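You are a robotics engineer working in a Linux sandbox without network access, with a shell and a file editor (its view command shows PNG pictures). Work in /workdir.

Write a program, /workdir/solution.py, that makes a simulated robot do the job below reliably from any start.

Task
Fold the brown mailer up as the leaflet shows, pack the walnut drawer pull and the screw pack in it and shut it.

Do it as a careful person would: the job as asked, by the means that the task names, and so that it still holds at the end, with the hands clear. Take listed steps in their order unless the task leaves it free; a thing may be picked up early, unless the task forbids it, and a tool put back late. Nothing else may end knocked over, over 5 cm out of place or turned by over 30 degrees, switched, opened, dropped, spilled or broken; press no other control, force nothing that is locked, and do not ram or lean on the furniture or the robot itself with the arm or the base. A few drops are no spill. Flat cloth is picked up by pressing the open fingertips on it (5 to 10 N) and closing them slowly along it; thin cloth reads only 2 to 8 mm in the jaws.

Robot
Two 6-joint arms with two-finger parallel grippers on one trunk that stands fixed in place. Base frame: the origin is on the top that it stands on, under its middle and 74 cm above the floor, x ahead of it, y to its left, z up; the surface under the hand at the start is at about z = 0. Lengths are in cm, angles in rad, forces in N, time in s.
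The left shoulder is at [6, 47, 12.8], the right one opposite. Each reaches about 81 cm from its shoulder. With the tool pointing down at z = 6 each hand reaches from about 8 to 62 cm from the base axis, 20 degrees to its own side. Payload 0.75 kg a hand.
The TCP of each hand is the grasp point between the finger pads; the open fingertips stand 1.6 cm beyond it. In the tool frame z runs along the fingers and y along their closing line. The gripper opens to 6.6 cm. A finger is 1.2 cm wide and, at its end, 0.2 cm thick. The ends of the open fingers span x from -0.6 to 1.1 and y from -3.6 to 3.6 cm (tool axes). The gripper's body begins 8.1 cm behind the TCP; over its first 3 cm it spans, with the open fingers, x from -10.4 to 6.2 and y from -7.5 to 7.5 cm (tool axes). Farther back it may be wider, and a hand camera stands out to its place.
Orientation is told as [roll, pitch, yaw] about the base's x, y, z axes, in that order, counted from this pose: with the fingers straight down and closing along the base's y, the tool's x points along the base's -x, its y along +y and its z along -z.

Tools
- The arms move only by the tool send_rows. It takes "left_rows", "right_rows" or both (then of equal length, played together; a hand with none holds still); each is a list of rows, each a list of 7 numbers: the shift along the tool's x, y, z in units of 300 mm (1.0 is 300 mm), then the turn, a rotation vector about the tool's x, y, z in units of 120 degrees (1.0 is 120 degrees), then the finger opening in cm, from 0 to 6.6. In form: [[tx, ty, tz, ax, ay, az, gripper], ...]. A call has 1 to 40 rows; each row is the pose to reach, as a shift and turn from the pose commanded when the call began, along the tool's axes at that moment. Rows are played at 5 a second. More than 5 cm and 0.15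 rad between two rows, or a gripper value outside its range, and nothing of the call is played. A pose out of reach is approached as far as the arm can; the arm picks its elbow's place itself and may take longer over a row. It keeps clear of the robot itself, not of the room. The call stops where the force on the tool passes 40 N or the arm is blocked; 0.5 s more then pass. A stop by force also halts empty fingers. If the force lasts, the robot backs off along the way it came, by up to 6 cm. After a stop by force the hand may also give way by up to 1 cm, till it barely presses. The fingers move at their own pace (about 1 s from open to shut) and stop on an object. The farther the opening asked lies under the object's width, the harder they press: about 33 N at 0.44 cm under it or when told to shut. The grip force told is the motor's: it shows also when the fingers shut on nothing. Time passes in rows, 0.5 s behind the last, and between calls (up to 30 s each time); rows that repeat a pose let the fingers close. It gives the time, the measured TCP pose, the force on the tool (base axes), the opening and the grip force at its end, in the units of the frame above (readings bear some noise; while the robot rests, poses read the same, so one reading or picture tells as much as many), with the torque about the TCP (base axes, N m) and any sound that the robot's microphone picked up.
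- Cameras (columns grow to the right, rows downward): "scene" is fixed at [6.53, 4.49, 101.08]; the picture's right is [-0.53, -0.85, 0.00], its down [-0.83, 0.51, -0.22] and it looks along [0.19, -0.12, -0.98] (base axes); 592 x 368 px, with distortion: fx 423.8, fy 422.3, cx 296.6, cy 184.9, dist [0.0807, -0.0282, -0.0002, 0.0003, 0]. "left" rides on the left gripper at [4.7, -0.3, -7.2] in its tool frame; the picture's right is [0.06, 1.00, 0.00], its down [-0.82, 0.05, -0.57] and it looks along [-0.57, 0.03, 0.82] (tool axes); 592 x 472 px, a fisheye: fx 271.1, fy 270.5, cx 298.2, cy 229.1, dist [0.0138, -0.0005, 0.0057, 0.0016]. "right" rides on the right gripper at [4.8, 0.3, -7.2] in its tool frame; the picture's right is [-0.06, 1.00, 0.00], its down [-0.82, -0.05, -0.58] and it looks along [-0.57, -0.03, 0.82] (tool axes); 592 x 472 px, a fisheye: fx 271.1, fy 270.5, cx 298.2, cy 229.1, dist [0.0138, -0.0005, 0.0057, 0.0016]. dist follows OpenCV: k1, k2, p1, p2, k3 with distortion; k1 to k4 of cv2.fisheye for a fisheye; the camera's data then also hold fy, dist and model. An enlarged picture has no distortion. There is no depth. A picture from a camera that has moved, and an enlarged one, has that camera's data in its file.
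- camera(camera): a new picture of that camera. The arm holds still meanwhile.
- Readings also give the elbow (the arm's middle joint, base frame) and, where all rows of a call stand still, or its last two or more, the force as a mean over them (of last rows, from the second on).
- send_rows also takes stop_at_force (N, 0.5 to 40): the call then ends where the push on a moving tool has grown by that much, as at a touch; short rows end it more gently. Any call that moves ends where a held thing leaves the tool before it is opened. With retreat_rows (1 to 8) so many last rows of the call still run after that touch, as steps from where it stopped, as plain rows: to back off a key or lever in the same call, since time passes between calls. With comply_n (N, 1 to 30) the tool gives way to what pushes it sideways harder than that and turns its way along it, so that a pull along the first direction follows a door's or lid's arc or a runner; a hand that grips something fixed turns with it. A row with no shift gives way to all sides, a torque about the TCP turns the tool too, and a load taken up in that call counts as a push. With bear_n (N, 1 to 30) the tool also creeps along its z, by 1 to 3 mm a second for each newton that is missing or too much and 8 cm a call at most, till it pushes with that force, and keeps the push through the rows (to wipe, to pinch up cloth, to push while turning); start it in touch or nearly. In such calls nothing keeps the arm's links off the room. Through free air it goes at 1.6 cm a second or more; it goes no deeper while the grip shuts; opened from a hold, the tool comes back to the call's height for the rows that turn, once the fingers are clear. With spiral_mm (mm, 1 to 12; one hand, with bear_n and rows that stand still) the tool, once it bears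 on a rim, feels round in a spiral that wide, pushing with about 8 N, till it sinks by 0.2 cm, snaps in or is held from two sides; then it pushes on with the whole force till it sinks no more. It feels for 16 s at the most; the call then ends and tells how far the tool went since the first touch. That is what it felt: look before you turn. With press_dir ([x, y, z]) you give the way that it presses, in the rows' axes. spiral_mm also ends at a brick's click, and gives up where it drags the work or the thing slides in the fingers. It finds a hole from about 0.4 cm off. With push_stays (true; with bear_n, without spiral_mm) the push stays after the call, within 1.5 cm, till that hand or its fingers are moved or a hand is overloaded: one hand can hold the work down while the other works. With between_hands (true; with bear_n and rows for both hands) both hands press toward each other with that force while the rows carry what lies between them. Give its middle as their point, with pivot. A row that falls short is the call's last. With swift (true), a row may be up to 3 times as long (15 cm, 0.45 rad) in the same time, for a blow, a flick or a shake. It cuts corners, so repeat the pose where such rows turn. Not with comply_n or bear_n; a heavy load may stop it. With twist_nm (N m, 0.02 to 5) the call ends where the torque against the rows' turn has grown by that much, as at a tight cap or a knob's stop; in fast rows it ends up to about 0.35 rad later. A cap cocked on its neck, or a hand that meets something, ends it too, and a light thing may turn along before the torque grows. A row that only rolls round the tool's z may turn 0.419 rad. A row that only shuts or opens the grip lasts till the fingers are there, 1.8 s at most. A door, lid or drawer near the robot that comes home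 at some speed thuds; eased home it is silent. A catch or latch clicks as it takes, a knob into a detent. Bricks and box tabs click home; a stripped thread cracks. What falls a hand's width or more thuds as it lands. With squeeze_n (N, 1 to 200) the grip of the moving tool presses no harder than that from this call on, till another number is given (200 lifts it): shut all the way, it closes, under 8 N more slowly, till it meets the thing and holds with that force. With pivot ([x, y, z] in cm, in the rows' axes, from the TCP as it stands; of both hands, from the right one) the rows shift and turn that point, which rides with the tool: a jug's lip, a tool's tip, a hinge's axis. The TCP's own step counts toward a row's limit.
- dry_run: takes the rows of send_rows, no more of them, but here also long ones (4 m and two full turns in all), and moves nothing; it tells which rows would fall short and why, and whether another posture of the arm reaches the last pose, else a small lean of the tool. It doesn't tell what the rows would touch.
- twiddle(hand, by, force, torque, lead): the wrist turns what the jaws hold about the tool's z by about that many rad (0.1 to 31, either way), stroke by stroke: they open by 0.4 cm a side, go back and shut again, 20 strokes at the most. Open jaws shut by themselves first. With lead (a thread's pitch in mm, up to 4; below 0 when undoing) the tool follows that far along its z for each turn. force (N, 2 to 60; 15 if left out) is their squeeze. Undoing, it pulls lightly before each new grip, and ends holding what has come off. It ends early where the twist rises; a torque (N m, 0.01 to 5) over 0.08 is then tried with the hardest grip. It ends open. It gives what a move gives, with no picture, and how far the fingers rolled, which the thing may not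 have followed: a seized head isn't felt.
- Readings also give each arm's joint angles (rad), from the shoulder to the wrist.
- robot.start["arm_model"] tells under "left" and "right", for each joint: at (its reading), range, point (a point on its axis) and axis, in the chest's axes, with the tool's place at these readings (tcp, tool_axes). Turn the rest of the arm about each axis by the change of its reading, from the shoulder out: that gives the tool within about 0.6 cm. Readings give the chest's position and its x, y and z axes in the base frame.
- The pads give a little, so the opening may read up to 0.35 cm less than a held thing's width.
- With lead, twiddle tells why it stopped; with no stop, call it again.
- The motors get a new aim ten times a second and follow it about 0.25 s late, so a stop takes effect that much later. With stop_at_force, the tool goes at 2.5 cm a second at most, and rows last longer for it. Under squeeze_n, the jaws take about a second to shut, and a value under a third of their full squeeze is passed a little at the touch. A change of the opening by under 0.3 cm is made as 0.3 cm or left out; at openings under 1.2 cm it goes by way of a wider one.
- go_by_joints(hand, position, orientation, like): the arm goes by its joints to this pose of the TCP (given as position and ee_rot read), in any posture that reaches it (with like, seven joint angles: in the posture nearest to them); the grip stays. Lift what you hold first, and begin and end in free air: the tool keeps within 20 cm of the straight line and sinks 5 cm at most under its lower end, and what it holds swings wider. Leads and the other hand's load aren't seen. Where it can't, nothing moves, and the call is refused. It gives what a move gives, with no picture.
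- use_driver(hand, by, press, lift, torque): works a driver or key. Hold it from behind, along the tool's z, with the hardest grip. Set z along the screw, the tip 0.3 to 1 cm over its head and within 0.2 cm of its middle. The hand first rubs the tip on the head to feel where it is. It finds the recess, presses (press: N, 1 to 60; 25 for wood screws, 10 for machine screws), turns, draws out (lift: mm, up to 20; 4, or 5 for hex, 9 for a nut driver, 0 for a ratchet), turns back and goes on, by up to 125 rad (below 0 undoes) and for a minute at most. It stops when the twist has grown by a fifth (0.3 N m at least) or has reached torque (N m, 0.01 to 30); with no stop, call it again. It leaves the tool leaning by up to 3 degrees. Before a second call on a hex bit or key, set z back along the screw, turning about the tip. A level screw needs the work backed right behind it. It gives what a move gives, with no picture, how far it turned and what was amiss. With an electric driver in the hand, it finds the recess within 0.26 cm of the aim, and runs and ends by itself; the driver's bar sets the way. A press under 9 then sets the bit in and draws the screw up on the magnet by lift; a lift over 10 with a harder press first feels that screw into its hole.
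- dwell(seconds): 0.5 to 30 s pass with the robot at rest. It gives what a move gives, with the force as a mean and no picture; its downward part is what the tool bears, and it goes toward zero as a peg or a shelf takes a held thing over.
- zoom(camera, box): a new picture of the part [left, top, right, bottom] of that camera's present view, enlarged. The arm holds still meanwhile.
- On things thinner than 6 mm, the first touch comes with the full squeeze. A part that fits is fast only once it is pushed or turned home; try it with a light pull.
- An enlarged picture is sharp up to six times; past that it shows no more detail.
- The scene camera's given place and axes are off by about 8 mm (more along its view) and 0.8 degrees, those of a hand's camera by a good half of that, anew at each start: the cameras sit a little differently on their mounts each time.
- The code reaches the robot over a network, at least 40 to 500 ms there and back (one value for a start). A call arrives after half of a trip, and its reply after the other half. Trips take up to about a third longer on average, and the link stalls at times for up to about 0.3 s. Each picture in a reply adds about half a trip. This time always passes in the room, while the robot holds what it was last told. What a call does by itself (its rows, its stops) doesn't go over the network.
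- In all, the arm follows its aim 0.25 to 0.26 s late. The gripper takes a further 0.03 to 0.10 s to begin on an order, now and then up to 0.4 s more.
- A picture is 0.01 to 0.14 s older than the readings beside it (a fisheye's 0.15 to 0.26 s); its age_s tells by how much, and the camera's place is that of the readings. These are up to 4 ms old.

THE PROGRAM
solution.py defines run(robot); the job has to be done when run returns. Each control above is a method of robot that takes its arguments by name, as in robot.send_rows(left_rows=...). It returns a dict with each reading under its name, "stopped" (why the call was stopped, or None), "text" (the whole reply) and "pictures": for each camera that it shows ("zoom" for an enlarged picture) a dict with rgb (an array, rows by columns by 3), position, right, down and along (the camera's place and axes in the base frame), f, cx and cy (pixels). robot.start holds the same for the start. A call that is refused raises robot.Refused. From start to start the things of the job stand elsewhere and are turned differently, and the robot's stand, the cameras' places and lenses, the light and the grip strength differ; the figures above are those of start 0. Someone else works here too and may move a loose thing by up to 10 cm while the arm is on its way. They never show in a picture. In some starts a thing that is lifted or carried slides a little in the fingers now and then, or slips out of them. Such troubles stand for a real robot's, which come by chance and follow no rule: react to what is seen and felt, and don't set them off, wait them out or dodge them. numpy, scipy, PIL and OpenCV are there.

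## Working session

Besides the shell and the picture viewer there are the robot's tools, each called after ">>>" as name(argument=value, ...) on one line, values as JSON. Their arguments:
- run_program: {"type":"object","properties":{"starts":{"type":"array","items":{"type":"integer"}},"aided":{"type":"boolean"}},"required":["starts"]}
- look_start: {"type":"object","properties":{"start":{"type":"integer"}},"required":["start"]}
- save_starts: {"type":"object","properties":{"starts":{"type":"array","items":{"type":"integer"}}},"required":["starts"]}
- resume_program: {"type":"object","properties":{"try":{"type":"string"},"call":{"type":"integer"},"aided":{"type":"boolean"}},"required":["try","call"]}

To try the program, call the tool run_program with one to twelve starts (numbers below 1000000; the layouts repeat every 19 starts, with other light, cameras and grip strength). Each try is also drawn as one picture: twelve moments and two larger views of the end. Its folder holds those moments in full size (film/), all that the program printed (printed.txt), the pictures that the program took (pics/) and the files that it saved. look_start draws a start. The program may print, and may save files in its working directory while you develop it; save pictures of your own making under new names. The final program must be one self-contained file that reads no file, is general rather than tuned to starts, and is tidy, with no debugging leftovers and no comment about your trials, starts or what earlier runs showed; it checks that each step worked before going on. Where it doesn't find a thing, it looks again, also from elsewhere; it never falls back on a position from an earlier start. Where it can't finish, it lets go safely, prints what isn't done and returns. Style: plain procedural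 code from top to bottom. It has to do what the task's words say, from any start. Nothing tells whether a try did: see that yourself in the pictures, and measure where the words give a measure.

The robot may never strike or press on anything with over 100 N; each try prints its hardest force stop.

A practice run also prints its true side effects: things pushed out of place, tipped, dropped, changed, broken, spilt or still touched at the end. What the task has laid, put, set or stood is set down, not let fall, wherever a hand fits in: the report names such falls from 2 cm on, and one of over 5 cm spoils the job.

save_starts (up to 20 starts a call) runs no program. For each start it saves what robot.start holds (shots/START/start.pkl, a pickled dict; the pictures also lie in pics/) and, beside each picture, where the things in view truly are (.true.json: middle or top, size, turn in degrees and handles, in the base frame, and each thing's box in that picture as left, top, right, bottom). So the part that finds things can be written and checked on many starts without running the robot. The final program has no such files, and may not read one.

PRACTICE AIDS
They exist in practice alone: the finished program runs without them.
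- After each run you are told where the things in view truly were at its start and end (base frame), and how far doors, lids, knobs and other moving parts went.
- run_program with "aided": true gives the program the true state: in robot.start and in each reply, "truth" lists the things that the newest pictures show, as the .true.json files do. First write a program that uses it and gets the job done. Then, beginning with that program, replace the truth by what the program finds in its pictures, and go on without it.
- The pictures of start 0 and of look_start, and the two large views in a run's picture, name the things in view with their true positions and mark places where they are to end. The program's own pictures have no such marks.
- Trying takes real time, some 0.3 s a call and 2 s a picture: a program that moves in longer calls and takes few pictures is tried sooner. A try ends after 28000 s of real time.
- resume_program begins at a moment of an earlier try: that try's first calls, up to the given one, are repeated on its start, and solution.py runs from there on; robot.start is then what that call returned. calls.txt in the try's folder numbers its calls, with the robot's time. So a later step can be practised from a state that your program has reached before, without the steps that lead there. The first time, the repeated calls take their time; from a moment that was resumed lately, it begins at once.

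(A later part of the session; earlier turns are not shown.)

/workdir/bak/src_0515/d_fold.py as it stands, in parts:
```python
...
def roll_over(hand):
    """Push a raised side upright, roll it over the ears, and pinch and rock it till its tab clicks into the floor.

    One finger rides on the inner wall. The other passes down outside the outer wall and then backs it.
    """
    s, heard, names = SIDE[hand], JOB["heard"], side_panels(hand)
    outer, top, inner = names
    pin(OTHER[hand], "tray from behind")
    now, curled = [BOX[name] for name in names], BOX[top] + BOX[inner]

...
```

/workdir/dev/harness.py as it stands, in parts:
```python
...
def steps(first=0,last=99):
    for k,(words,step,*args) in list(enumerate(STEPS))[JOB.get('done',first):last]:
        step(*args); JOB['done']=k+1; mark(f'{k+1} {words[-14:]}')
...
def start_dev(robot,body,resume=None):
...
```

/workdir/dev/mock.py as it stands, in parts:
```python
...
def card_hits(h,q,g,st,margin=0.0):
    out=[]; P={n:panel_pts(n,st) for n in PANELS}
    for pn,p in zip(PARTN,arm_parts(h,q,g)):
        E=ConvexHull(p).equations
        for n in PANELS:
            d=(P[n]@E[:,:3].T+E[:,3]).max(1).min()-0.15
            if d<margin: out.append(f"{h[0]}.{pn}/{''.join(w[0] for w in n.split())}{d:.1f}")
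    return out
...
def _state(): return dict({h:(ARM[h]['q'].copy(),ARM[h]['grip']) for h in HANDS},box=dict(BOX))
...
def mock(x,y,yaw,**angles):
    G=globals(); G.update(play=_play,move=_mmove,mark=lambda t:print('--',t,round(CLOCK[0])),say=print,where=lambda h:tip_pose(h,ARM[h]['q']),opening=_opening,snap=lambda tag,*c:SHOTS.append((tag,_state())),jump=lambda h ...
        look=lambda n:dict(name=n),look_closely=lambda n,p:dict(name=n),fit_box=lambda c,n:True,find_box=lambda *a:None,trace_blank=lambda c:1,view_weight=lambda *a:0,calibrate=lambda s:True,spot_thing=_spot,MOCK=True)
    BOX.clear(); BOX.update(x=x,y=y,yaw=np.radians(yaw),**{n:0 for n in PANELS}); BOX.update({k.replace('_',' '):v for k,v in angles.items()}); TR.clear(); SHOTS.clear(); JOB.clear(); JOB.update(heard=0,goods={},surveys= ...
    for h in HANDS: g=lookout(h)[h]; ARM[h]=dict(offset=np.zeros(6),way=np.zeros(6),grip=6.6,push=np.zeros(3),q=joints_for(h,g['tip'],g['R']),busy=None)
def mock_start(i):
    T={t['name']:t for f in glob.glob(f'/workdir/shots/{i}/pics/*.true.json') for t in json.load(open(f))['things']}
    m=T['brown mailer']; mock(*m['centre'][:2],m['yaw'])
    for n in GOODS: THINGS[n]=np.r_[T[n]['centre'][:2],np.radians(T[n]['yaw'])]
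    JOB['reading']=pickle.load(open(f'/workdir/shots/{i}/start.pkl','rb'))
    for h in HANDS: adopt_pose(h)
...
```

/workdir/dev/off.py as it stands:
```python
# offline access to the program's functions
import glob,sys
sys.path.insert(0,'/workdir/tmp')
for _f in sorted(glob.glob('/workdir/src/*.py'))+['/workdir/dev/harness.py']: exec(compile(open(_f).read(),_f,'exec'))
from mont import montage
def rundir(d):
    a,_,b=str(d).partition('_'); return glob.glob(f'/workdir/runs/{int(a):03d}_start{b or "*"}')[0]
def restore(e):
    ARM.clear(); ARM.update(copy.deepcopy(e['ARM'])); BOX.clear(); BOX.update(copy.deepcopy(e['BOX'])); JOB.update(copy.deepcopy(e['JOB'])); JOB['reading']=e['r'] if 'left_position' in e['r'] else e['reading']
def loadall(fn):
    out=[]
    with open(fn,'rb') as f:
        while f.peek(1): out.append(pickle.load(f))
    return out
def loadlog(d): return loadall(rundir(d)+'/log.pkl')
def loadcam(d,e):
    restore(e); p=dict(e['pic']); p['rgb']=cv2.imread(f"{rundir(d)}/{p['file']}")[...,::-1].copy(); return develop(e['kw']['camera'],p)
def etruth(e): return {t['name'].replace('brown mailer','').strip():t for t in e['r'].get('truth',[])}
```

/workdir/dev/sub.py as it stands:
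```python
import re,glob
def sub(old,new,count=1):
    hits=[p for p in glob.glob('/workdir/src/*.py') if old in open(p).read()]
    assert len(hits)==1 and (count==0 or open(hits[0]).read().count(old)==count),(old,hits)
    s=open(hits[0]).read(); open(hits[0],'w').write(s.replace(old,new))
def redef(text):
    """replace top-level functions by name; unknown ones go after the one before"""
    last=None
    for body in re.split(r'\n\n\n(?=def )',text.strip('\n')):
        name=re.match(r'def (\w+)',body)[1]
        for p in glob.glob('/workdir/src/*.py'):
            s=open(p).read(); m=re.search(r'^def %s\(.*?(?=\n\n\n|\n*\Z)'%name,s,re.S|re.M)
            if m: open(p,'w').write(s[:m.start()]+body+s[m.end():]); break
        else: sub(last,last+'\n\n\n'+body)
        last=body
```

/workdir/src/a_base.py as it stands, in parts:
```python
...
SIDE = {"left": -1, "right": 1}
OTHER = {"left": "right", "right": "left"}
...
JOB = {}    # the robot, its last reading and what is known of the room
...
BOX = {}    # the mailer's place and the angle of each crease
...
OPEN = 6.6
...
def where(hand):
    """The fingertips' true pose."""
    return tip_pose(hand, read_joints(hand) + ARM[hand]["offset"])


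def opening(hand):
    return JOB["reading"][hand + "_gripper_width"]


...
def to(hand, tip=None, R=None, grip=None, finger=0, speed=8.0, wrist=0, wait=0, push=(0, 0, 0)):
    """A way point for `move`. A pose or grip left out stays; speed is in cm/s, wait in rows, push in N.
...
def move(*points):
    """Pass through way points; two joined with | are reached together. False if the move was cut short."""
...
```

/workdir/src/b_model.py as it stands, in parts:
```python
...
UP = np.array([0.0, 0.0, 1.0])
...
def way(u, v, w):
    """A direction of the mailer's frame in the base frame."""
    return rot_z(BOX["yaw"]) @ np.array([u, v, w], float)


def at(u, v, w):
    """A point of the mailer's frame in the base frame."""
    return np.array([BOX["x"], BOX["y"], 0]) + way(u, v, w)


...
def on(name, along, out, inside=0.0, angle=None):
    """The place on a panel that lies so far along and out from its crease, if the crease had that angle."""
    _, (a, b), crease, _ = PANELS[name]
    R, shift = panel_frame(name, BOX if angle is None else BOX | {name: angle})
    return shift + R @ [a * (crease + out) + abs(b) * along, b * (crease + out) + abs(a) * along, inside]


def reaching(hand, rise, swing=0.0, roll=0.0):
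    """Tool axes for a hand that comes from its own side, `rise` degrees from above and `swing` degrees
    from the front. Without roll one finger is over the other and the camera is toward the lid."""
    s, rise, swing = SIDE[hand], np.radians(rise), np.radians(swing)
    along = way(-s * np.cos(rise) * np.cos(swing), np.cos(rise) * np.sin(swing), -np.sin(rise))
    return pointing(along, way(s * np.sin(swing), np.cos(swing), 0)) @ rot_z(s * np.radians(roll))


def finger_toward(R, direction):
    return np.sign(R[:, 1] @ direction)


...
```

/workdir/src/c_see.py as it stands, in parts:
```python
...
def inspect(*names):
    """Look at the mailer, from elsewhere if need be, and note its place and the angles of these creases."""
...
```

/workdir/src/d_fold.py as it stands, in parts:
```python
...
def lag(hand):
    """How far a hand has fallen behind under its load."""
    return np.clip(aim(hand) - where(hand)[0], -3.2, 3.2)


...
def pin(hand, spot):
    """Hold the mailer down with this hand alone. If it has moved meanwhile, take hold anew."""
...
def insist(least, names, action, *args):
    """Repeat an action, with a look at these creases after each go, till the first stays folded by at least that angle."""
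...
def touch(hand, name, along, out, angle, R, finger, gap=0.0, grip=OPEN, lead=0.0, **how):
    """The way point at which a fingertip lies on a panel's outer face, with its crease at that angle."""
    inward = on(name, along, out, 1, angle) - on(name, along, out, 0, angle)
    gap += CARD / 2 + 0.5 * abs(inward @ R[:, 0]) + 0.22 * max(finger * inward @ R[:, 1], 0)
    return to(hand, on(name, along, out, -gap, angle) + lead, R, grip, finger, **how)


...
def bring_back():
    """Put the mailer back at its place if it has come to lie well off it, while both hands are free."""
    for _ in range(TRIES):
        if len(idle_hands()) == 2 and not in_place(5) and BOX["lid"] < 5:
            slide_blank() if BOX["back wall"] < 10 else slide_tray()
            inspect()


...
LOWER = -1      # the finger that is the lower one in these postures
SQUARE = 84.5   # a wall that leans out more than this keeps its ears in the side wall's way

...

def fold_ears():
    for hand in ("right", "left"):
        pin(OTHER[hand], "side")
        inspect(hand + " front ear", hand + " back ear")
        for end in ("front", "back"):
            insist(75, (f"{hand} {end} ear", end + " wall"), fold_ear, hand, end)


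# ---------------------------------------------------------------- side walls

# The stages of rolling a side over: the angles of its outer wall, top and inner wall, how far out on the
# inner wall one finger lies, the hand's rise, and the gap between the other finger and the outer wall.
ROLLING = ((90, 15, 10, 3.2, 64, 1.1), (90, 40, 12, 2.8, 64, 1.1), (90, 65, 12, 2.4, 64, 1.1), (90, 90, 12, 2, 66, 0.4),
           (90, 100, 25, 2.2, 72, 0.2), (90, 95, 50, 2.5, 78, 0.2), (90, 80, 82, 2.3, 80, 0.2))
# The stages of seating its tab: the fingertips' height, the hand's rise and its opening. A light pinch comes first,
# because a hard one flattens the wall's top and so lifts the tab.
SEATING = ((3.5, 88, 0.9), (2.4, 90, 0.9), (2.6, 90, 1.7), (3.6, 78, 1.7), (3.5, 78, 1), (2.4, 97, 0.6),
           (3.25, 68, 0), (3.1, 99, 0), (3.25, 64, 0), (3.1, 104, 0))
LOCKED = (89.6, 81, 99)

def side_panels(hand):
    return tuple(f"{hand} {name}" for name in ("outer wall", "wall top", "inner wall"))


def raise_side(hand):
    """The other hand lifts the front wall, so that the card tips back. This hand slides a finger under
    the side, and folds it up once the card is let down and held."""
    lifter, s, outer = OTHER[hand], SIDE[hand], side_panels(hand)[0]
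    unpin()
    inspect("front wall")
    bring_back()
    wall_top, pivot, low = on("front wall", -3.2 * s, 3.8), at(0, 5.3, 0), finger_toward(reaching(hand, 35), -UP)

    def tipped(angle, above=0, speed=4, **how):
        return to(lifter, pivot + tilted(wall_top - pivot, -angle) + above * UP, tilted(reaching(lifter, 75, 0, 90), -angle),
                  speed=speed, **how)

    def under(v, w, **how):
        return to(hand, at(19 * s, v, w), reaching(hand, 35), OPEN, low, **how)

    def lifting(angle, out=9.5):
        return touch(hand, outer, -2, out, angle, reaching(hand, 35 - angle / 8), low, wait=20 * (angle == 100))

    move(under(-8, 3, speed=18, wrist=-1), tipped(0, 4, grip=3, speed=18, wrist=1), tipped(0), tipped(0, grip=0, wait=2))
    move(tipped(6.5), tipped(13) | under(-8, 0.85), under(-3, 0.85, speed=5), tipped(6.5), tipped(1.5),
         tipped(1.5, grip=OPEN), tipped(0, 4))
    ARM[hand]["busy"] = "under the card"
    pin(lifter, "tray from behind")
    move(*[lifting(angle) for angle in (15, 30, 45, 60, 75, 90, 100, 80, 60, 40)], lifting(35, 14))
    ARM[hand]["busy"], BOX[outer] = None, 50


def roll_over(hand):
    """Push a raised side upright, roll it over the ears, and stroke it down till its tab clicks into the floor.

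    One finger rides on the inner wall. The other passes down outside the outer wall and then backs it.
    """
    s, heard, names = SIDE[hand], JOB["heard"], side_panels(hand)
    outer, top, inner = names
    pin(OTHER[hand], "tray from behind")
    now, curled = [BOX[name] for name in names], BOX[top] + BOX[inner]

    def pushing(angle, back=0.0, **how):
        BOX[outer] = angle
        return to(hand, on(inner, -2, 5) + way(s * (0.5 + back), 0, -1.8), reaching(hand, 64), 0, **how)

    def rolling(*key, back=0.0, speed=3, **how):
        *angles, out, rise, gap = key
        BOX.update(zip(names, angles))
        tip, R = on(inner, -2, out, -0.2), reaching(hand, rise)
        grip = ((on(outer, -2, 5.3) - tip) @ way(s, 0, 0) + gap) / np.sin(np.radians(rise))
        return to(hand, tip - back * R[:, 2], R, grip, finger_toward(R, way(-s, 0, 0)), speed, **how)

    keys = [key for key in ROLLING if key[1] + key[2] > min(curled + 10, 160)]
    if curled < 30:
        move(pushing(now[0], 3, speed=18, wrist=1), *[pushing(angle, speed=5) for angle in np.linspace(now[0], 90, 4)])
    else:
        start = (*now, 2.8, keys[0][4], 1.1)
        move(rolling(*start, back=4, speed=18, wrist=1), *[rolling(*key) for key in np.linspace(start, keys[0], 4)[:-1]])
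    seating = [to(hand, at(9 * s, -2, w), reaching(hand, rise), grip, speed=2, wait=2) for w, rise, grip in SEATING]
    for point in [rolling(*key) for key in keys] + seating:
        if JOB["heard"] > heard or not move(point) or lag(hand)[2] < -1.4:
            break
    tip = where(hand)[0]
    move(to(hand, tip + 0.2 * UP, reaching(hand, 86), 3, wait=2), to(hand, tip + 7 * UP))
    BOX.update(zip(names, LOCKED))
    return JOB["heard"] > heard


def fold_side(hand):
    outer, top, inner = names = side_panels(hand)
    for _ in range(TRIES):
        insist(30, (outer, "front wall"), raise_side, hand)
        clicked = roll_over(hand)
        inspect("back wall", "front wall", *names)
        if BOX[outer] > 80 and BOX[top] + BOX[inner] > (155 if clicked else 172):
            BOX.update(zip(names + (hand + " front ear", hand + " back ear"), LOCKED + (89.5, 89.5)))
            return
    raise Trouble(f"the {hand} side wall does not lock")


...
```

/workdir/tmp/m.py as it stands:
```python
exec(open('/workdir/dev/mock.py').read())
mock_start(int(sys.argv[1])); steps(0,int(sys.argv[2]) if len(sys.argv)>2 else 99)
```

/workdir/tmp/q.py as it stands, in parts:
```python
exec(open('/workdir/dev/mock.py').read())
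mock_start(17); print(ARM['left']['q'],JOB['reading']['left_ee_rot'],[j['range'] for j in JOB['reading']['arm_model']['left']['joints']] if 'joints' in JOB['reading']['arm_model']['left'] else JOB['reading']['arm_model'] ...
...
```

>>> resume_program(try="048_start33", call=216, aided=true)

```text
start 33: the program ran to its end; ended at 652 s after 62 calls; force stops 1, the hardest at 40 N; side effects: none; picture: runs/050_start33/film.png
truly, at the start (base frame, cm): brown mailer middle [16.7, 4.1, 0.2], turned -116.0 degrees; walnut drawer pull middle [14.0, -21.0, 1.3], turned 13.0 degrees; brown mailer inside top [17.1, 3.9, 0.3], turned -116.0 degrees; screw pack middle [10.5, -32.1, 1.1], turned -152.0 degrees; brown mailer left inner wall middle [24.5, 20.2, 0.2], turned to -0.0 degrees (shut 90.0, open 0.0); brown mailer left wall top middle [23.2, 17.6, 0.2], turned to -0.0 degrees (shut 90.0, open 0.0)
truly, at the end (base frame, cm): brown mailer middle [17.2, 1.1, 0.2], turned -92.0 degrees; brown mailer inside top [17.6, 1.1, 0.3], turned -92.0 degrees; brown mailer left front ear middle [14.4, 10.1, 2.8], turned to 91.5 degrees (shut 90.0, open 0.0); brown mailer left outer wall middle [17.5, 13.1, 0.2], turned to 0.8 degrees (shut 90.0, open 0.0); brown mailer front wall middle [11.9, 1.3, 2.8], turned to 87.6 degrees (shut 90.0, open 0.0); brown mailer left back ear middle [20.6, 10.0, 2.9], turned to 91.8 degrees (shut 90.0, open 0.0); brown mailer left wall top middle [17.6, 16.1, 0.2], turned to -0.5 degrees (shut 90.0, open 0.0); brown mailer left inner wall middle [17.7, 19.0, 0.3], turned to 0.5 degrees (shut 90.0, open 0.0); brown mailer back wall middle [22.6, 1.0, 2.8], turned to 84.2 degrees (shut 90.0, open 0.0);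 brown mailer left lid wing middle [23.7, 11.1, 10.5], turned to 0.8 degrees (shut 90.0, open 0.0); brown mailer lid middle [23.5, 1.0, 10.4], turned to -1.2 degrees (shut 90.0, open 0.0); brown mailer right front ear middle [13.9, -7.8, 2.8], turned to 89.3 degrees (shut 90.0, open 0.0); brown mailer right back ear middle [20.1, -8.0, 2.9], turned to 89.6 degrees (shut 90.0, open 0.0); brown mailer right inner wall middle [16.9, -9.1, 6.0], turned to 72.9 degrees (shut 90.0, open 0.0); brown mailer right outer wall middle [16.9, -9.8, 2.3], turned to 51.9 degrees (shut 90.0, open 0.0); brown mailer right wall top middle [16.8, -11.5, 4.7], turned to 32.8 degrees (shut 90.0, open 0.0)
truly, parts that move: brown mailer left inner wall turns from 90 (shut) to 0 (open) degrees: -0 at the start, -0 to 4.6 on the way, 0.5 at the end; brown mailer left wall top turns from 90 (shut) to 0 (open) degrees: -0 at the start, -0.7 to 4.6 on the way, -0.5 at the end; brown mailer left outer wall turns from 90 (shut) to 0 (open) degrees: -0 at the start, -0 to 2.9 on the way, 0.8 at the end; brown mailer left front ear turns from 90 (shut) to 0 (open) degrees: -0 at the start, -27.9 to 164.1 on the way, 91.5 at the end; brown mailer right lid wing turns from 90 (shut) to 0 (open) degrees: 0 at the start, 0 to 28.5 on the way, 11.5 at the end; brown mailer right back ear turns from 90 (shut) to 0 (open) degrees: 0 at the start, -13.9 to 141.6 on the way, 89.6 at the end; brown mailer left back ear turns from 90 (shut) to 0 (open) degrees: 0 at the start, -13.9 to 166.3 on the way, 91.8 at the end; brown mailer right inner wall turns from 90 (shut) to 0 (open) degrees: 0 at the start, -0.1 to 125.3 on the way, 72.9 at the end
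```

```bash
cd /workdir; ls -ld --time-style=full-iso runs/049* runs/050*; W=170 ./tr 49 28 0 999;  W=170 ./tr 50 33 0 999
```

```text
drwxr-xr-x 5 agent agent 4096 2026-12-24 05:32:35.704918715 +0000 runs/049_start28
drwxr-xr-x 5 agent agent 4096 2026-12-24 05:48:45.424959616 +0000 runs/050_start33
/workdir/runs/048_start28/state_367.pkl
[370] see shut_lid d[-1 -1 0] l=-22/-21 tf=47/49
[373] pin: bw=89 fw=90 lbe=89 lfe=89 liw=85 llw=103 low=90 lwt=95 l=-21 rfe=89 riw=88 tf=49 | 17.9,1.5,-91 t2 | l[-4 1 -4]g3.35 r[-2 -1 -1]
[374] lead_lid: l=27 rlw=103 rwt=92 tf=69 | 17.8,1.6,-92 t1 | l[-4 0 -5]g3.38 r[0 2 0]
[375] lead_lid: l=30 row=90 tf=90 | 17.9,1.7,-91 | l[-4 0 -5]g3.38 r[-2 1 3]
[376] lead_lid: l=44 tf=97 | 17.9,1.7,-91 | l[-4 0 -5]g3.38 r[-3 -4 4]
[377] lead_lid: l=53 tf=108 | 17.9,1.7,-91 | l[-4 0 -5]g3.38 r[-5 -9 4]
[378] lead_lid: l=60 tf=117 | 18.0,1.8,-91 | l[-4 0 -5]g3.38 r[-6 -10 1]
[379] lead_lid: l=69 | 18.0,1.8,-91 | l[-4 0 -5]g3.38 r[-6 -9 1]
[380] lead_lid: l=71 tf=103 | 17.8,1.8,-91 | l[-4 0 -5]g3.35 r[0 9 3]
[381] unpin: rbe=89 | 17.5,1.8,-92 | l[0 -1 0] r[-1 4 3]g4.25
[382] lead_lid: l=87 tf=92 | 17.4,1.8,-92 | l[0 -1 0] r[-1 3 2]
[385] lead_lid: | 17.3,1.7,-93 | l[2 0 4] r[0 3 2]
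[386] lead_lid: | 17.3,1.7,-93 | l[2 0 4] r[-1 0 -3]
[393] see shut_lid d[0 0 1] l=87/88? tf=96/91?
[393] MARK 12 shut the lid: lbe=89 lfe=89 liw=86 llw=103 low=90 lwt=94 rbe=89 rfe=89 riw=88 rlw=103 row=90 rwt=92 | 17.3,1.7,-93 | l[1 -1 1] r[-2 0 -1]
/workdir/runs/048_start33/state_216.pkl
[217] unpin: bw=79 fw=81 lfe=92 rbe=89 rfe=90 rlw=11 | 17.6,0.9,-92 | l[1 -1 1]g6.43 r[1 -1 -1]
[221] see raise_side d[-1 0 -1] fw=81/81?
[224] raise_side: fw=88 | 17.3,0.8,-92 | l[0 2 -1]g0.24 r[1 -2 1]
[225] raise_side: row=3 | 17.1,1.0,-92 t4 | l[0 1 0] r[0 -1 -1]
[226] pin: riw=2 row=6 rwt=2 | 17.2,1.0,-91 | l[0 0 -1] r[-1 -1 -1]
[228] raise_side: row=48 | 17.2,1.0,-91 | l[0 0 -1] r[0 -1 0]
[233] see fold_side d[1 0 -2] row=49/48 fw=88/88
[234] roll_over: row=84 | 17.2,1.0,-91 | l[0 0 -1] r[1 0 0]
[235] roll_over: riw=10 row=90 rwt=12 | 17.2,1.0,-91 | l[0 0 -1] r[0 0 1]
[236] roll_over: riw=13 rwt=34 | 17.2,1.0,-91 | l[0 0 -1] r[-1 1 3]
[237] roll_over: riw=16 row=88 rwt=58 | 17.2,1.0,-91 | l[0 0 -1] r[-3 1 2]
[238] roll_over: rbe=95 riw=17 rwt=78 | 17.2,1.0,-91 | l[0 0 -1] r[-3 0 3]
[239] roll_over: rbe=99 rfe=101 riw=43 row=91 rwt=74 | 17.2,1.0,-91 | l[0 0 -1] r[-3 0 4]
[240] roll_over: rbe=96 riw=72 rwt=71 | 17.2,1.0,-91 | l[0 0 -1] r[-2 1 3]
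 ! 241 stopped in row 1 (right hand): the held thing left the tool
[242] roll_over: rbe=89 rfe=90 riw=90 row=88 rwt=67 | 17.2,1.0,-91 | l[-1 0 -1] r[-1 0 0]
[243] roll_over: riw=109 | 17.2,1.0,-91 | l[-1 0 -1] r[-2 0 -2]
[244] roll_over: riw=114 row=90 rwt=64 | 17.2,1.0,-91 | l[-1 0 -1] r[-2 0 1]
[245] roll_over: riw=112 rwt=62 | 17.2,1.0,-91 | l[-1 0 -1] r[-1 0 -2]
[246] roll_over: riw=107 rwt=58 | 17.2,1.0,-91 | l[-1 0 -1] r[-2 -1 -1]
[247] roll_over: riw=116 | 17.2,1.0,-91 | l[-1 0 -1] r[-3 -2 1]g1.16
[248] roll_over: rwt=64 | 17.2,1.0,-91 | l[-1 0 -1] r[-1 -2 7]g0.92
[249] roll_over: riw=123 rwt=42 | 17.2,1.0,-91 | l[0 0 -1] r[-4 -1 -1]g1.53
[250] roll_over: riw=114 rwt=65 | 17.1,0.9,-92 | l[0 -1 -1] r[1 -2 -1]g0.95
[251] roll_over: riw=125 rwt=36 | 17.1,0.9,-92 | l[0 -1 -1] r[-3 -1 -1]g1.73
[252] roll_over: riw=112 rwt=68 | 17.1,0.8,-91 | l[1 -1 -1] r[2 -2 -2]g1.19
[253] roll_over: rbe=86 riw=73 row=52 rwt=39 | 17.1,0.9,-91 | l[0 -1 -1] r[1 1 -2]
[256] see fold_side d[0 0 -1] bw=81/81 fw=87/88 row=53/52? rwt=34/39? riw=74/73
[257] roll_over: rbe=134 row=78 rwt=42 | 17.1,0.9,-91 | l[0 -1 -1] r[-2 -1 2]
[258] roll_over: rbe=142 riw=86 row=84 rwt=29 | 17.1,0.9,-91 | l[0 -1 -1] r[1 -1 8]g3.13
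 ! 259 stopped in row 1 (right hand): 40 N
[259] roll_over: | 17.2,0.9,-91 | l[-1 -1 -1] r[0 0 0]g3.06
[260] roll_over: rbe=90 riw=73 row=52 rwt=32 | 17.2,1.0,-91 | l[-1 -1 -1] r[2 0 -3]
[263] see fold_side d[-1 -1 -1] bw=85/84 fw=87/88 row=53/52? rwt=26/32? riw=78/73
[264] roll_over: rbe=121 riw=75 row=75 rwt=43 | 17.2,1.0,-91 | l[-1 -1 -1] r[-1 0 1]g3.81
[265] roll_over: rbe=132 riw=94 row=84 rwt=23 | 17.2,1.0,-91 | l[-1 -1 -1] r[1 0 7]g3.09
[266] roll_over: rbe=130 riw=97 rwt=21 | 17.2,1.0,-91 | l[-1 -1 -1] r[-1 0 14]g2.96
[267] roll_over: rbe=90 riw=73 row=52 rwt=33 | 17.2,1.0,-91 | l[-1 -1 -1] r[2 -1 -3]
[270] see fold_side d[0 0 -1] bw=85/84 fw=87/88 row=53/52? rwt=27/33? riw=77/73
[271] roll_over: rbe=122 riw=75 row=74 rwt=42 | 17.2,1.0,-91 | l[-1 -1 -1] r[0 0 1]g3.81
[272] roll_over: rbe=132 riw=95 row=84 rwt=22 | 17.2,1.0,-91 | l[-1 -1 -1] r[1 0 7]g3.13
[273] roll_over: riw=97 rwt=20 | 17.2,1.0,-91 | l[-1 -1 -1] r[-1 0 14]g3.03
[274] roll_over: rbe=129 riw=101 rwt=17 | 17.2,0.9,-91 t1 | l[0 0 0] r[-3 -1 16]g2.86
[275] roll_over: riw=73 row=52 rwt=33 | 17.2,1.1,-92 | l[0 -1 0] r[3 0 15]
[278] see fold_side d[-1 1 -1] bw=85/84 fw=87/88 row=52/52? rwt=30/33? riw=76/73
[278] fold_side Trouble('the right side wall does not lock')
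Traceback (most recent call last):
 File "solution.py", line 1613, in start_dev
 body()
 ~~~~^^
 File "solution.py", line 1616, in <lambda>
 def run(robot): start_dev(robot,lambda:steps(0,8 if JOB['done']<8 else 99),[(48,28,367),(48,33,216)])
 ~~~~~^^^^^^^^^^^^^^^^^^^^^^^^^^^^^^
 File "solution.py", line 1598, in steps
 step(*args); JOB['done']=k+1; mark(f'{k+1} {words[-14:]}')
 ~~~~^^^^^^^
 File "solution.py", line 1166, in fold_side
 raise Trouble(f"the {hand} side wall does not lock")
<run_path>.Trouble: the right side wall does not lock

[278] MARK fail: bw=84 fw=88 lbe=92 lfe=92 rbe=90 rfe=89 riw=73 | 17.2,1.1,-92 | l[-1 -1 0] r[8 0 10]
```

```bash
cd /workdir && python3 - <<'E'
import glob,re
for d in sorted(glob.glob('runs/04[5-8]*')):
    st={}; out=[]; k=0
    for l in open(d+'/trace.txt'):
        if ' see ' not in l:
            for a,b in re.findall(r'(\w+)=(-?\d+)',l): st[a]=int(b)
        if 'roll_over:' in l:
            k+=1
            if k==1: s='r' if st.get('low',0)<20 else 'l'; out.append(f"\n  {s} bw{st['bw']} fw{st['fw']}:")
            if k>=7: out.append(f"{st.get(s+'wt')}/{st.get(s+'iw')}")
        elif 'click' in l: out.append('CLICK')
        elif ' see ' in l: k=0
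    print(d[5:],*out)
E
```

```text
045_start3
045_start7
046_start20 
  r bw82 fw88: 88/52 90/71 66/104 CLICK 83/97 83/97
046_start24
046_start27
046_start30 
  r bw82 fw88: 68/10 74/8 78/1 81/1 81/1 86/1 86/1 90/1 64/1
046_start32 
  r bw80 fw88: 78/63 78/81 55/112 CLICK 80/100 80/100 
  l bw88 fw88: 68/9 74/8 98/1 98/1 98/1 98/1 98/1 98/1 59/1
046_start36
047_start7
048_start20 
  r bw84 fw88: 95/42 97/57 70/101 74/106 28/133 CLICK 87/94 87/94 
  l bw88 fw88: 99/44 97/62 70/98 74/106 28/133 CLICK 81/100 81/100
048_start21 
  r bw81 fw88: 89/56 89/73 64/104 CLICK 81/100 81/100 
  l bw88 fw90: 100/42 100/60 72/96 69/111 28/132 CLICK 82/99 82/99
048_start24
048_start25 
  r bw83 fw87: 88/51 91/70 76/93 72/98 35/126 CLICK 80/100 80/100 
  l bw88 fw88: 100/37 100/58 96/64 95/66 38/126 CLICK 82/99 82/99
048_start27 
  r bw86 fw88: 98/40 98/57 72/97 72/102 28/132 CLICK 81/100 75/104 
  l bw88 fw90: 99/40 99/59 75/93 72/98 28/133 CLICK 81/100 81/100
048_start28 
  r bw84 fw88: 94/42 97/53 74/98 71/101 29/132 CLICK 94/87 92/87 
  l bw88 fw88: 99/43 99/60 73/95 69/111 28/133 CLICK 84/97 84/97
048_start32 
  r bw80 fw88: 78/63 75/87 53/114 70/110 37/125 70/110 37/125 70/110 42/72 
  r bw82 fw88: 
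  r bw86 fw88: 
  r bw86 fw88:
048_start33 
  r bw79 fw87: 72/73 69/90 56/112 63/117 37/125 64/116 37/125 65/115 40/72 
  r bw91 fw87: 
  r bw91 fw87: 
  r bw88 fw87:
048_start34 
  r bw83 fw88: 91/54 94/66 66/103 CLICK 83/98 83/98 
  l bw88 fw90: 99/42 99/58 72/97 72/109 28/133 CLICK 81/99 81/99
048_start36 
  r bw83 fw88: 90/50 90/65 69/99 72/108 33/128 CLICK 81/100 81/100 
  l bw88 fw88: 99/40 99/58 73/96 70/111 29/132 CLICK 81/100 81/100
```

```bash
cd /workdir && python3 - <<'E'
import sys; sys.path.insert(0,'dev')
from sub import *
sub("SQUARE = 84.5","SQUARE = 85.5")
sub('''def fold_ears():''','''def nudge_back_wall(hand):
    """Push the back wall upright again, because folding the ears leaves it leaning out."""
    def behind(angle, along=4.5, **how):
        return touch(hand, "back wall", along * SIDE[hand], 8.7, angle, reaching(hand, 21, -45, 85), 0, grip=0, **how)

    clear = BOX["back wall"] - 10
    move(behind(clear, 13, speed=18, wrist=1), behind(clear), behind(97, speed=4, wait=5), behind(clear, speed=4), behind(clear, 13))
    BOX["back wall"] = 87


def fold_ears():''')
sub('''end + " wall"), fold_ear, hand, end)
''','''end + " wall"), fold_ear, hand, end)
    nudge_back_wall("left")
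''')
sub('''    inspect("front wall")
    bring_back()''','''    inspect("front wall", "back wall", "lid")
    bring_back()''')
redef('''
def roll_over(hand):
    """Push a raised side upright, roll it over the ears, and stroke it down till its tab clicks into the floor.

    One finger rides on the inner wall. The other passes down outside the outer wall and then backs it.
    """
    s, heard, names = SIDE[hand], JOB["heard"], side_panels(hand)
    outer, top, inner = names
    pin(OTHER[hand], "tray from behind")
    raised, curled, inward = BOX[outer], BOX[top] + BOX[inner], finger_toward(reaching(hand, 64), UP)

    def pushing(angle, back=0.0, **how):
        BOX[outer] = angle
        if curled > 45:
            return to(hand, on(outer, -2, 5.3) + way(s * (0.1 + back), 0, -0.6), reaching(hand, 57), OPEN, -inward, **how)
        return to(hand, on(inner, -2, 5) + way(s * (0.5 + back), 0, -1.8), reaching(hand, 64), 0, **how)

    def rolling(top_angle, inner_angle, out, rise, gap):
        BOX.update({top: top_angle, inner: inner_angle})
        tip = on(inner, -2, out, -0.2)
        grip = ((on(outer, -2, 5.3) - tip) @ way(s, 0, 0) + gap) / np.sin(np.radians(rise))
        return to(hand, tip, reaching(hand, rise), grip, inward, speed=3)

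    move(pushing(raised, 3, speed=18, wrist=1), *[pushing(angle, speed=5) for angle in np.linspace(raised, 90, 4)])
    points = [rolling(*key) for key in ROLLING if key[0] + key[1] > min(curled + 10, 160)]
    for point in points + [to(hand, at(9 * s, -2, w), reaching(hand, rise), grip, speed=2, wait=2) for w, rise, grip in SEATING]:
        if JOB["heard"] > heard or not move(point) or lag(hand)[2] < -1.4:
            break
    tip = where(hand)[0]
    move(to(hand, tip + 0.2 * UP, reaching(hand, 86), 3, wait=2), to(hand, tip + 7 * UP))
    BOX.update(zip(names, LOCKED))
    return JOB["heard"] > heard
''')
sub('''the angles of its outer wall, top and inner wall, how far out on the
# inner wall one finger lies, the hand's rise, and the gap between the other finger and the outer wall.
ROLLING = ((90, 15, 10, 3.2, 64, 1.1), (90, 40, 12, 2.8, 64, 1.1), (90, 65, 12, 2.4, 64, 1.1), (90, 90, 12, 2, 66, 0.4),
           (90, 100, 25, 2.2, 72, 0.2), (90, 95, 50, 2.5, 78, 0.2), (90, 80, 82, 2.3, 80, 0.2))''','''the angles of its top and inner wall, how far out on the inner wall
# one finger lies, the hand's rise, and the gap between the other finger and the outer wall.
ROLLING = ((15, 10, 3.2, 64, 1.1), (40, 12, 2.8, 64, 1.1), (65, 12, 2.4, 64, 1.1), (90, 12, 2, 66, 0.4),
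           (100, 25, 2.2, 72, 0.2), (95, 50, 2.5, 78, 0.2), (80, 82, 2.3, 80, 0.2))''')
E
cat > dev/e.py <<'E'
def body():
    nudge_back_wall('left'); steps(0,8)
def run(robot): start_dev(robot,body,[(48,33,216)])
E
python3 tmp/m.py 6 8 | grep -v overfold; ./mk dev/e.py
```

```text
-- 1 ind the mailer 21
-- 2 he goods aside 64
-- 3 r to its place 97
raise_front_wall: 10.6s [-0.5  0.7  1.1] [ 0.5 -0.5  1.3] hands=2.29
-- 4 the front wall 211
-- 5  the back wall 320
-- 6 ld in the ears 415
roll_over: 1.4s [-0.5  0.8  1.5] [-0.   1.2 -1.8] hands=2.48
roll_over: 1.6s [-0.5  0.8  1.5] [-0.1  1.3 -1.8] hands=2.35
-- 7 ight side wall 504
roll_over: 1.4s [0.  1.2 1.8] [ 0.5  0.8 -1.5] hands=2.48
roll_over: 1.6s [0.1 1.3 1.8] [ 0.5  0.8 -1.5] hands=2.35
-- 8 left side wall 591
```

>>> resume_program(try="048_start33", call=216, aided=true)

```text
start 33: the program ran to its end; ended at 701 s after 82 calls; force stops 0; side effects: order box is still touched; picture: runs/051_start33/film.png
truly, at the start (base frame, cm): brown mailer middle [16.7, 4.1, 0.2], turned -116.0 degrees; walnut drawer pull middle [14.0, -21.0, 1.3], turned 13.0 degrees; brown mailer inside top [17.1, 3.9, 0.3], turned -116.0 degrees; screw pack middle [10.5, -32.1, 1.1], turned -152.0 degrees; brown mailer left inner wall middle [24.5, 20.2, 0.2], turned to -0.0 degrees (shut 90.0, open 0.0); brown mailer left wall top middle [23.2, 17.6, 0.2], turned to -0.0 degrees (shut 90.0, open 0.0)
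truly, at the end (base frame, cm): brown mailer middle [17.3, 0.6, 0.2], turned -92.0 degrees; walnut drawer pull middle [32.4, -44.9, 1.3], turned 0.0 degrees; brown mailer inside top [17.7, 0.6, 0.3], turned -92.0 degrees; screw pack middle [38.1, -36.6, 1.1], turned -160.0 degrees; brown mailer right front ear middle [14.0, -8.2, 2.7], turned to 89.4 degrees (shut 90.0, open 0.0); brown mailer right inner wall middle [16.9, -8.0, 3.0], turned to 100.6 degrees (shut 90.0, open 0.0); brown mailer right outer wall middle [16.9, -8.7, 2.8], turned to 89.6 degrees (shut 90.0, open 0.0); brown mailer right wall top middle [16.9, -8.4, 5.5], turned to 78.5 degrees (shut 90.0, open 0.0); brown mailer front wall middle [12.1, 0.8, 2.8], turned to 89.8 degrees (shut 90.0, open 0.0); brown mailer right back ear middle [19.9, -8.5, 2.7], turned to 89.4 degrees (shut 90.0, open 0.0); brown mailer back wall middle [22.5, 0.4, 2.8], turned to 89.3 degrees (shut 90.0, open 0.0); brown mailer right lid wing middle [21.7, -9.6, 10.5], turned to 10.9 degrees (shut 90.0, open 0.0); brown mailer lid middle [22.5, 0.4, 10.4], turned to 0.7 degrees (shut 90.0, open 0.0); brown mailer left front ear middle [14.7, 9.8, 2.7], turned to 89.4 degrees (shut 90.0, open 0.0); brown mailer left inner wall middle [17.6, 9.3, 2.9], turned to 91.6 degrees (shut 90.0, open 0.0); brown mailer left wall top middle [17.6, 9.7, 5.5], turned to 87.6 degrees (shut 90.0, open 0.0)
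truly, parts that move: brown mailer left inner wall turns from 90 (shut) to 0 (open) degrees: -0 at the start, -0 to 126.7 on the way, 91.6 at the end; brown mailer left wall top turns from 90 (shut) to 0 (open) degrees: -0 at the start, -0.6 to 99 on the way, 87.6 at the end; brown mailer right inner wall turns from 90 (shut) to 0 (open) degrees: 0.7 at the start, 0.6 to 124.8 on the way, 100.6 at the end; brown mailer right wall top turns from 90 (shut) to 0 (open) degrees: -0.6 at the start, -0.6 to 82.2 on the way, 78.5 at the end; brown mailer right outer wall turns from 90 (shut) to 0 (open) degrees: -0 at the start, -0 to 90.6 on the way, 89.6 at the end; brown mailer right front ear turns from 90 (shut) to 0 (open) degrees: 89.7 at the start, 89.3 to 93.1 on the way, 89.4 at the end; brown mailer right back ear turns from 90 (shut) to 0 (open) degrees: 89.4 at the start, 89 to 96.5 on the way, 89.4 at the end; brown mailer right lid wing turns from 90 (shut) to 0 (open) degrees: 11.1 at the start, 10.9 to 11.1 on the way, 10.9 at the end
```

```bash
cd /workdir; W=170 ./tr 51 33 0 999 | sed 's/| 1[0-9.,-]* |/|/' | head -60
```

```text
/workdir/runs/048_start33/state_216.pkl
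[218] nudge_back_wall: lbe=92 rbe=89 rfe=90 rlw=11 | l[0 1 1] r[1 -1 0]
[219] unpin: | l[0 0 1] r[1 -1 -1]
[224] see raise_side d[-1 0 -1] fw=81/81? bw=86/84? l=1/1
[227] raise_side: fw=88 | l[0 2 0]g0.24 r[0 -1 2]
[228] raise_side: bw=81 row=4 | 17.2,0.9,-92 t3 | l[0 -1 1] r[0 -1 0]
[229] pin: riw=2 row=6 rwt=3 | l[0 0 0] r[-1 -1 0]
[231] raise_side: row=49 | l[-1 0 -1] r[0 -2 -1]
[236] see fold_side d[0 1 -1] row=49/49 fw=87/88
[237] roll_over: row=86 | l[-1 0 -1] r[1 0 -1]
[238] roll_over: riw=10 row=90 rwt=13 | l[-1 0 -1] r[1 0 1]
[239] roll_over: riw=12 rwt=36 | l[-1 0 -1] r[-1 -1 2]
[240] roll_over: row=88 rwt=62 | l[-1 0 -1] r[-3 0 3]
[241] roll_over: rbe=92 rwt=80 | l[-1 0 -1] r[-2 0 3]
[242] roll_over: rbe=96 rfe=92 riw=35 row=90 rwt=82 | l[-1 0 -1] r[-1 0 3]
 ! 243 stopped in row 1 (right hand): the held thing left the tool
[244] roll_over: rbe=90 rfe=90 riw=65 row=88 | l[-1 0 -1] r[0 0 0]g2.38
 ! 245 stopped in row 1 (right hand): the held thing left the tool
[246] roll_over: riw=79 | l[-1 0 -1] r[0 0 -1]
[247] roll_over: riw=88 rwt=80 | l[-1 0 -1] r[-2 0 -2]g1.33
[248] roll_over: riw=93 row=90 rwt=75 | l[-1 0 -1] r[-3 0 9]g1.33
[249] roll_over: row=89 rwt=77 | l[-1 0 -1] r[-2 0 0]
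[250] roll_over: riw=88 rwt=72 | l[-1 0 -1] r[-2 -1 0]
[251] roll_over: riw=99 | l[-1 0 -1] r[-1 -1 1]g1.22
[252] roll_over: rbe=92 rfe=93 riw=102 row=91 rwt=71 | l[-1 0 -1] r[-2 -1 10]g1.19
[253] roll_over: rbe=90 rfe=90 riw=125 rwt=41 | l[-1 1 -1] r[-3 0 2]g1.43
 ! 254 heard: click
[254] roll_over: riw=100 rwt=80 | l[-1 0 -1] r[0 -1 1]g0.99
[255] roll_over: rwt=79 | l[-1 0 -1] r[1 1 -1]
[258] see fold_side d[1 1 -1] bw=89/88 fw=87/88 row=88/90 rwt=80/79? riw=110/100
[258] MARK 7 ight side wall: bw=88 fw=88 lbe=92 lfe=92 rfe=89 riw=100 row=90 | l[-1 0 -1] r[-1 -1 -3]g6.39
[259] unpin: rwt=79 | l[0 0 -2] r[-1 -1 -4]g6.39
[263] see raise_side d[0 1 -1] fw=88/88? bw=89/88? l=1/1
[266] raise_side: | l[0 -1 0] r[0 -1 -4]g0.24
[267] raise_side: low=3 | 17.3,0.8,-93 t1 | l[0 -1 -1] r[0 0 -2]
[268] pin: liw=2 low=6 lwt=2 | l[1 0 0] r[0 0 -1]
[270] raise_side: low=48 | l[0 1 0] r[1 0 -1]
[275] see fold_side d[-1 0 -1] low=50/48 fw=90/90
[276] roll_over: low=85 | l[0 0 -1] r[1 0 -1]
[277] roll_over: liw=9 low=90 lwt=11 | l[-1 1 1] r[1 0 -1]
[278] roll_over: liw=13 lwt=34 | l[1 1 2] r[1 0 -1]
[279] roll_over: low=88 lwt=60 | l[2 1 4] r[1 0 -1]
[280] roll_over: liw=11 lwt=86 | l[1 1 3] r[1 0 -1]
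 ! 281 stopped in row 2 (left hand): the held thing left the tool
[282] roll_over: liw=16 low=90 lwt=99 | l[2 1 3] r[1 0 -1]
 ! 283 stopped in row 1 (left hand): the held thing left the tool
[284] roll_over: liw=39 | l[2 2 2] r[1 0 -1]
[285] roll_over: lbe=90 lfe=90 liw=58 | l[2 2 0] r[1 0 -1]
[286] roll_over: liw=63 lwt=97 | l[4 1 0]g1.50 r[1 0 -1]
[287] roll_over: | l[4 1 11]g1.53 r[1 0 -1]
[288] roll_over: | l[6 0 3] r[1 0 -1]
 ! 289 stopped in row 5 (left hand): the held thing left the tool
[290] roll_over: liw=60 | l[4 -2 1] r[1 0 -1]
[291] roll_over: liw=65 lwt=95 | l[4 -2 1]g1.46 r[1 0 -1]
[292] roll_over: liw=71 lwt=90 | l[5 -1 11]g1.63 r[1 0 -1]
[293] roll_over: liw=127 lwt=40 | l[4 -2 5]g1.36 r[1 0 -1]
 ! 294 heard: click
[294] roll_over: liw=92 lwt=89 | l[1 -1 3]g0.99 r[1 0 -1]
[295] roll_over: | l[0 0 -3] r[1 0 -1]
[298] see fold_side d[0 0 -2] bw=90/89 fw=89/90 low=89/90? lwt=82/88 liw=95/92
```

```bash
cd /workdir && python3 - <<'E'
import sys; sys.path.insert(0,'dev')
from sub import *
sub('''# The stages of seating its tab: the fingertips' height, the hand's rise and its opening. A light pinch comes first,
# because a hard one flattens the wall's top and so lifts the tab.
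SEATING = ((3.5, 88, 0.9), (2.4, 90, 0.9), (2.6, 90, 1.7), (3.6, 78, 1.7), (3.5, 78, 1), (2.4, 97, 0.6),
           (3.25, 68, 0), (3.1, 99, 0), (3.25, 64, 0), (3.1, 104, 0))
''','''# The stages of seating its tab, with the wall pinched: the fingertips' height, the hand's rise and its push.
# Leaning out lifts the tab off the floor; leaning in brings it over its slot and drives it down.
SEATING = ((3.2, 90, 0), (3.25, 66, 0), (3.1, 92, 0), (3.1, 104, 15), (3.25, 64, 0), (3.1, 104, 17))
''')
sub('''reaching(hand, rise), grip, speed=2, wait=2) for w, rise, grip in SEATING]:''','''reaching(hand, rise), 0, wait=2, push=-force * UP) for w, rise, force in SEATING]:''')
sub("and stroke it down till its tab clicks","and pinch and rock it till its tab clicks")
sub('''    nudge_back_wall("left")
''','')
sub('''    inspect("front wall", "back wall", "lid")
    bring_back()''','''    inspect("front wall")
    bring_back()''')
sub('''        insist(30, (outer, "front wall"), raise_side, hand)
''','''        insist(30, (outer, "front wall", "back wall"), raise_side, hand)
        pin(OTHER[hand], "tray from behind")
        if BOX["back wall"] < 87:
            nudge_back_wall(hand)
''')
sub('''    pin(OTHER[hand], "tray from behind")
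    raised,''','''    raised,''')
exec(open('/workdir/dev/mock.py').read())
mock_start(6); import io,contextlib
with contextlib.redirect_stdout(io.StringIO()): steps(0,6); raise_side('right'); inspect()
QUIET[0]=False
BOX.update({'back wall':80,'right lid wing':12})
m0=move
def move(*a):
    for k,p in enumerate(a): BOX['back wall']=93 if k==2 else 80; m0(p); print(card_hits('left',*_state()['left'],BOX,1),card_hits('right',*_state()['right'],BOX,1))
    return True
nudge_back_wall('right')
E
cat > dev/e.py <<'E'
def body():
    globals()['nudge_back_wall']=lambda h:0; steps(0,7)
def run(robot): start_dev(robot,body,[(48,33,216)])
E
./mk dev/e.py
```

```text
move: 3.0s [-0.5  0.8  1.5] [ 1.1  1.5 -2.5]
['l.fin+/f0.0'] []
move: 1.2s [-0.5  0.8  1.5] [ 1.2  1.4 -2.3]
['l.fin+/f0.0'] []
move: 2.2s [-0.5  0.8  1.5] [ 1.3  1.4 -2.4] l.rail/l-0.1
['l.fin+/f0.0', 'l.rail/l-0.1', 'l.rail/llw1.0', 'l.wrist/llw0.9'] ['r.fin-/l-0.3', 'r.fin+/l-0.4', 'r.fin+/rlw0.3', 'r.rail/riw1.0']
move: 1.2s [-0.5  0.8  1.5] [ 1.2  1.4 -2.3]
['l.fin+/f0.0'] []
move: 1.2s [-0.5  0.8  1.5] [ 1.1  1.5 -2.5]
['l.fin+/f0.0'] []
```

>>> resume_program(try="048_start33", call=216, aided=true)

```text
start 33: the program ran to its end; ended at 654 s after 64 calls; force stops 0; side effects: order box is still touched; picture: runs/052_start33/film.png
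truly, at the start (base frame, cm): brown mailer middle [16.7, 4.1, 0.2], turned -116.0 degrees; walnut drawer pull middle [14.0, -21.0, 1.3], turned 13.0 degrees; brown mailer inside top [17.1, 3.9, 0.3], turned -116.0 degrees; screw pack middle [10.5, -32.1, 1.1], turned -152.0 degrees; brown mailer left inner wall middle [24.5, 20.2, 0.2], turned to -0.0 degrees (shut 90.0, open 0.0); brown mailer left wall top middle [23.2, 17.6, 0.2], turned to -0.0 degrees (shut 90.0, open 0.0)
truly, at the end (base frame, cm): brown mailer middle [16.7, 0.3, 0.2], turned -92.0 degrees; walnut drawer pull middle [32.4, -44.9, 1.3], turned 0.0 degrees; brown mailer inside top [17.1, 0.3, 0.3], turned -92.0 degrees; screw pack middle [38.1, -36.6, 1.1], turned -160.0 degrees; brown mailer left front ear middle [14.0, 9.3, 2.7], turned to 91.5 degrees (shut 90.0, open 0.0); brown mailer left outer wall middle [17.1, 12.3, 0.2], turned to 0.4 degrees (shut 90.0, open 0.0); brown mailer left back ear middle [20.0, 9.1, 2.7], turned to 91.8 degrees (shut 90.0, open 0.0); brown mailer front wall middle [11.5, 0.5, 2.8], turned to 88.4 degrees (shut 90.0, open 0.0); brown mailer left wall top middle [17.3, 15.3, 0.2], turned to -0.5 degrees (shut 90.0, open 0.0); brown mailer left inner wall middle [17.4, 18.2, 0.2], turned to 0.5 degrees (shut 90.0, open 0.0); brown mailer back wall middle [21.9, 0.1, 2.8], turned to 88.3 degrees (shut 90.0, open 0.0); brown mailer left lid wing middle [22.5, 10.2, 10.5], turned to 0.8 degrees (shut 90.0, open 0.0); brown mailer lid middle [22.1, 0.1, 10.4], turned to 0.1 degrees (shut 90.0, open 0.0); brown mailer right front ear middle [13.3, -8.6, 2.7], turned to 89.4 degrees (shut 90.0, open 0.0); brown mailer right inner wall middle [16.3, -8.4,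 3.1], turned to 103.6 degrees (shut 90.0, open 0.0); brown mailer right outer wall middle [16.3, -9.1, 2.8], turned to 89.6 degrees (shut 90.0, open 0.0)
truly, parts that move: brown mailer left inner wall turns from 90 (shut) to 0 (open) degrees: -0 at the start, -0 to 0.6 on the way, 0.5 at the end; brown mailer left wall top turns from 90 (shut) to 0 (open) degrees: -0 at the start, -0.6 to -0 on the way, -0.5 at the end; brown mailer right inner wall turns from 90 (shut) to 0 (open) degrees: 0.7 at the start, 0.5 to 126.8 on the way, 103.6 at the end; brown mailer right wall top turns from 90 (shut) to 0 (open) degrees: -0.6 at the start, -0.6 to 79.5 on the way, 75.4 at the end; brown mailer right outer wall turns from 90 (shut) to 0 (open) degrees: -0 at the start, -0 to 90.7 on the way, 89.6 at the end; brown mailer right front ear turns from 90 (shut) to 0 (open) degrees: 89.7 at the start, 89.4 to 98.5 on the way, 89.4 at the end; brown mailer right back ear turns from 90 (shut) to 0 (open) degrees: 89.4 at the start, 86.2 to 98.3 on the way, 89.4 at the end; brown mailer right lid wing turns from 90 (shut) to 0 (open) degrees: 11.1 at the start, 11 to 11.1 on the way, 11 at the end
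```

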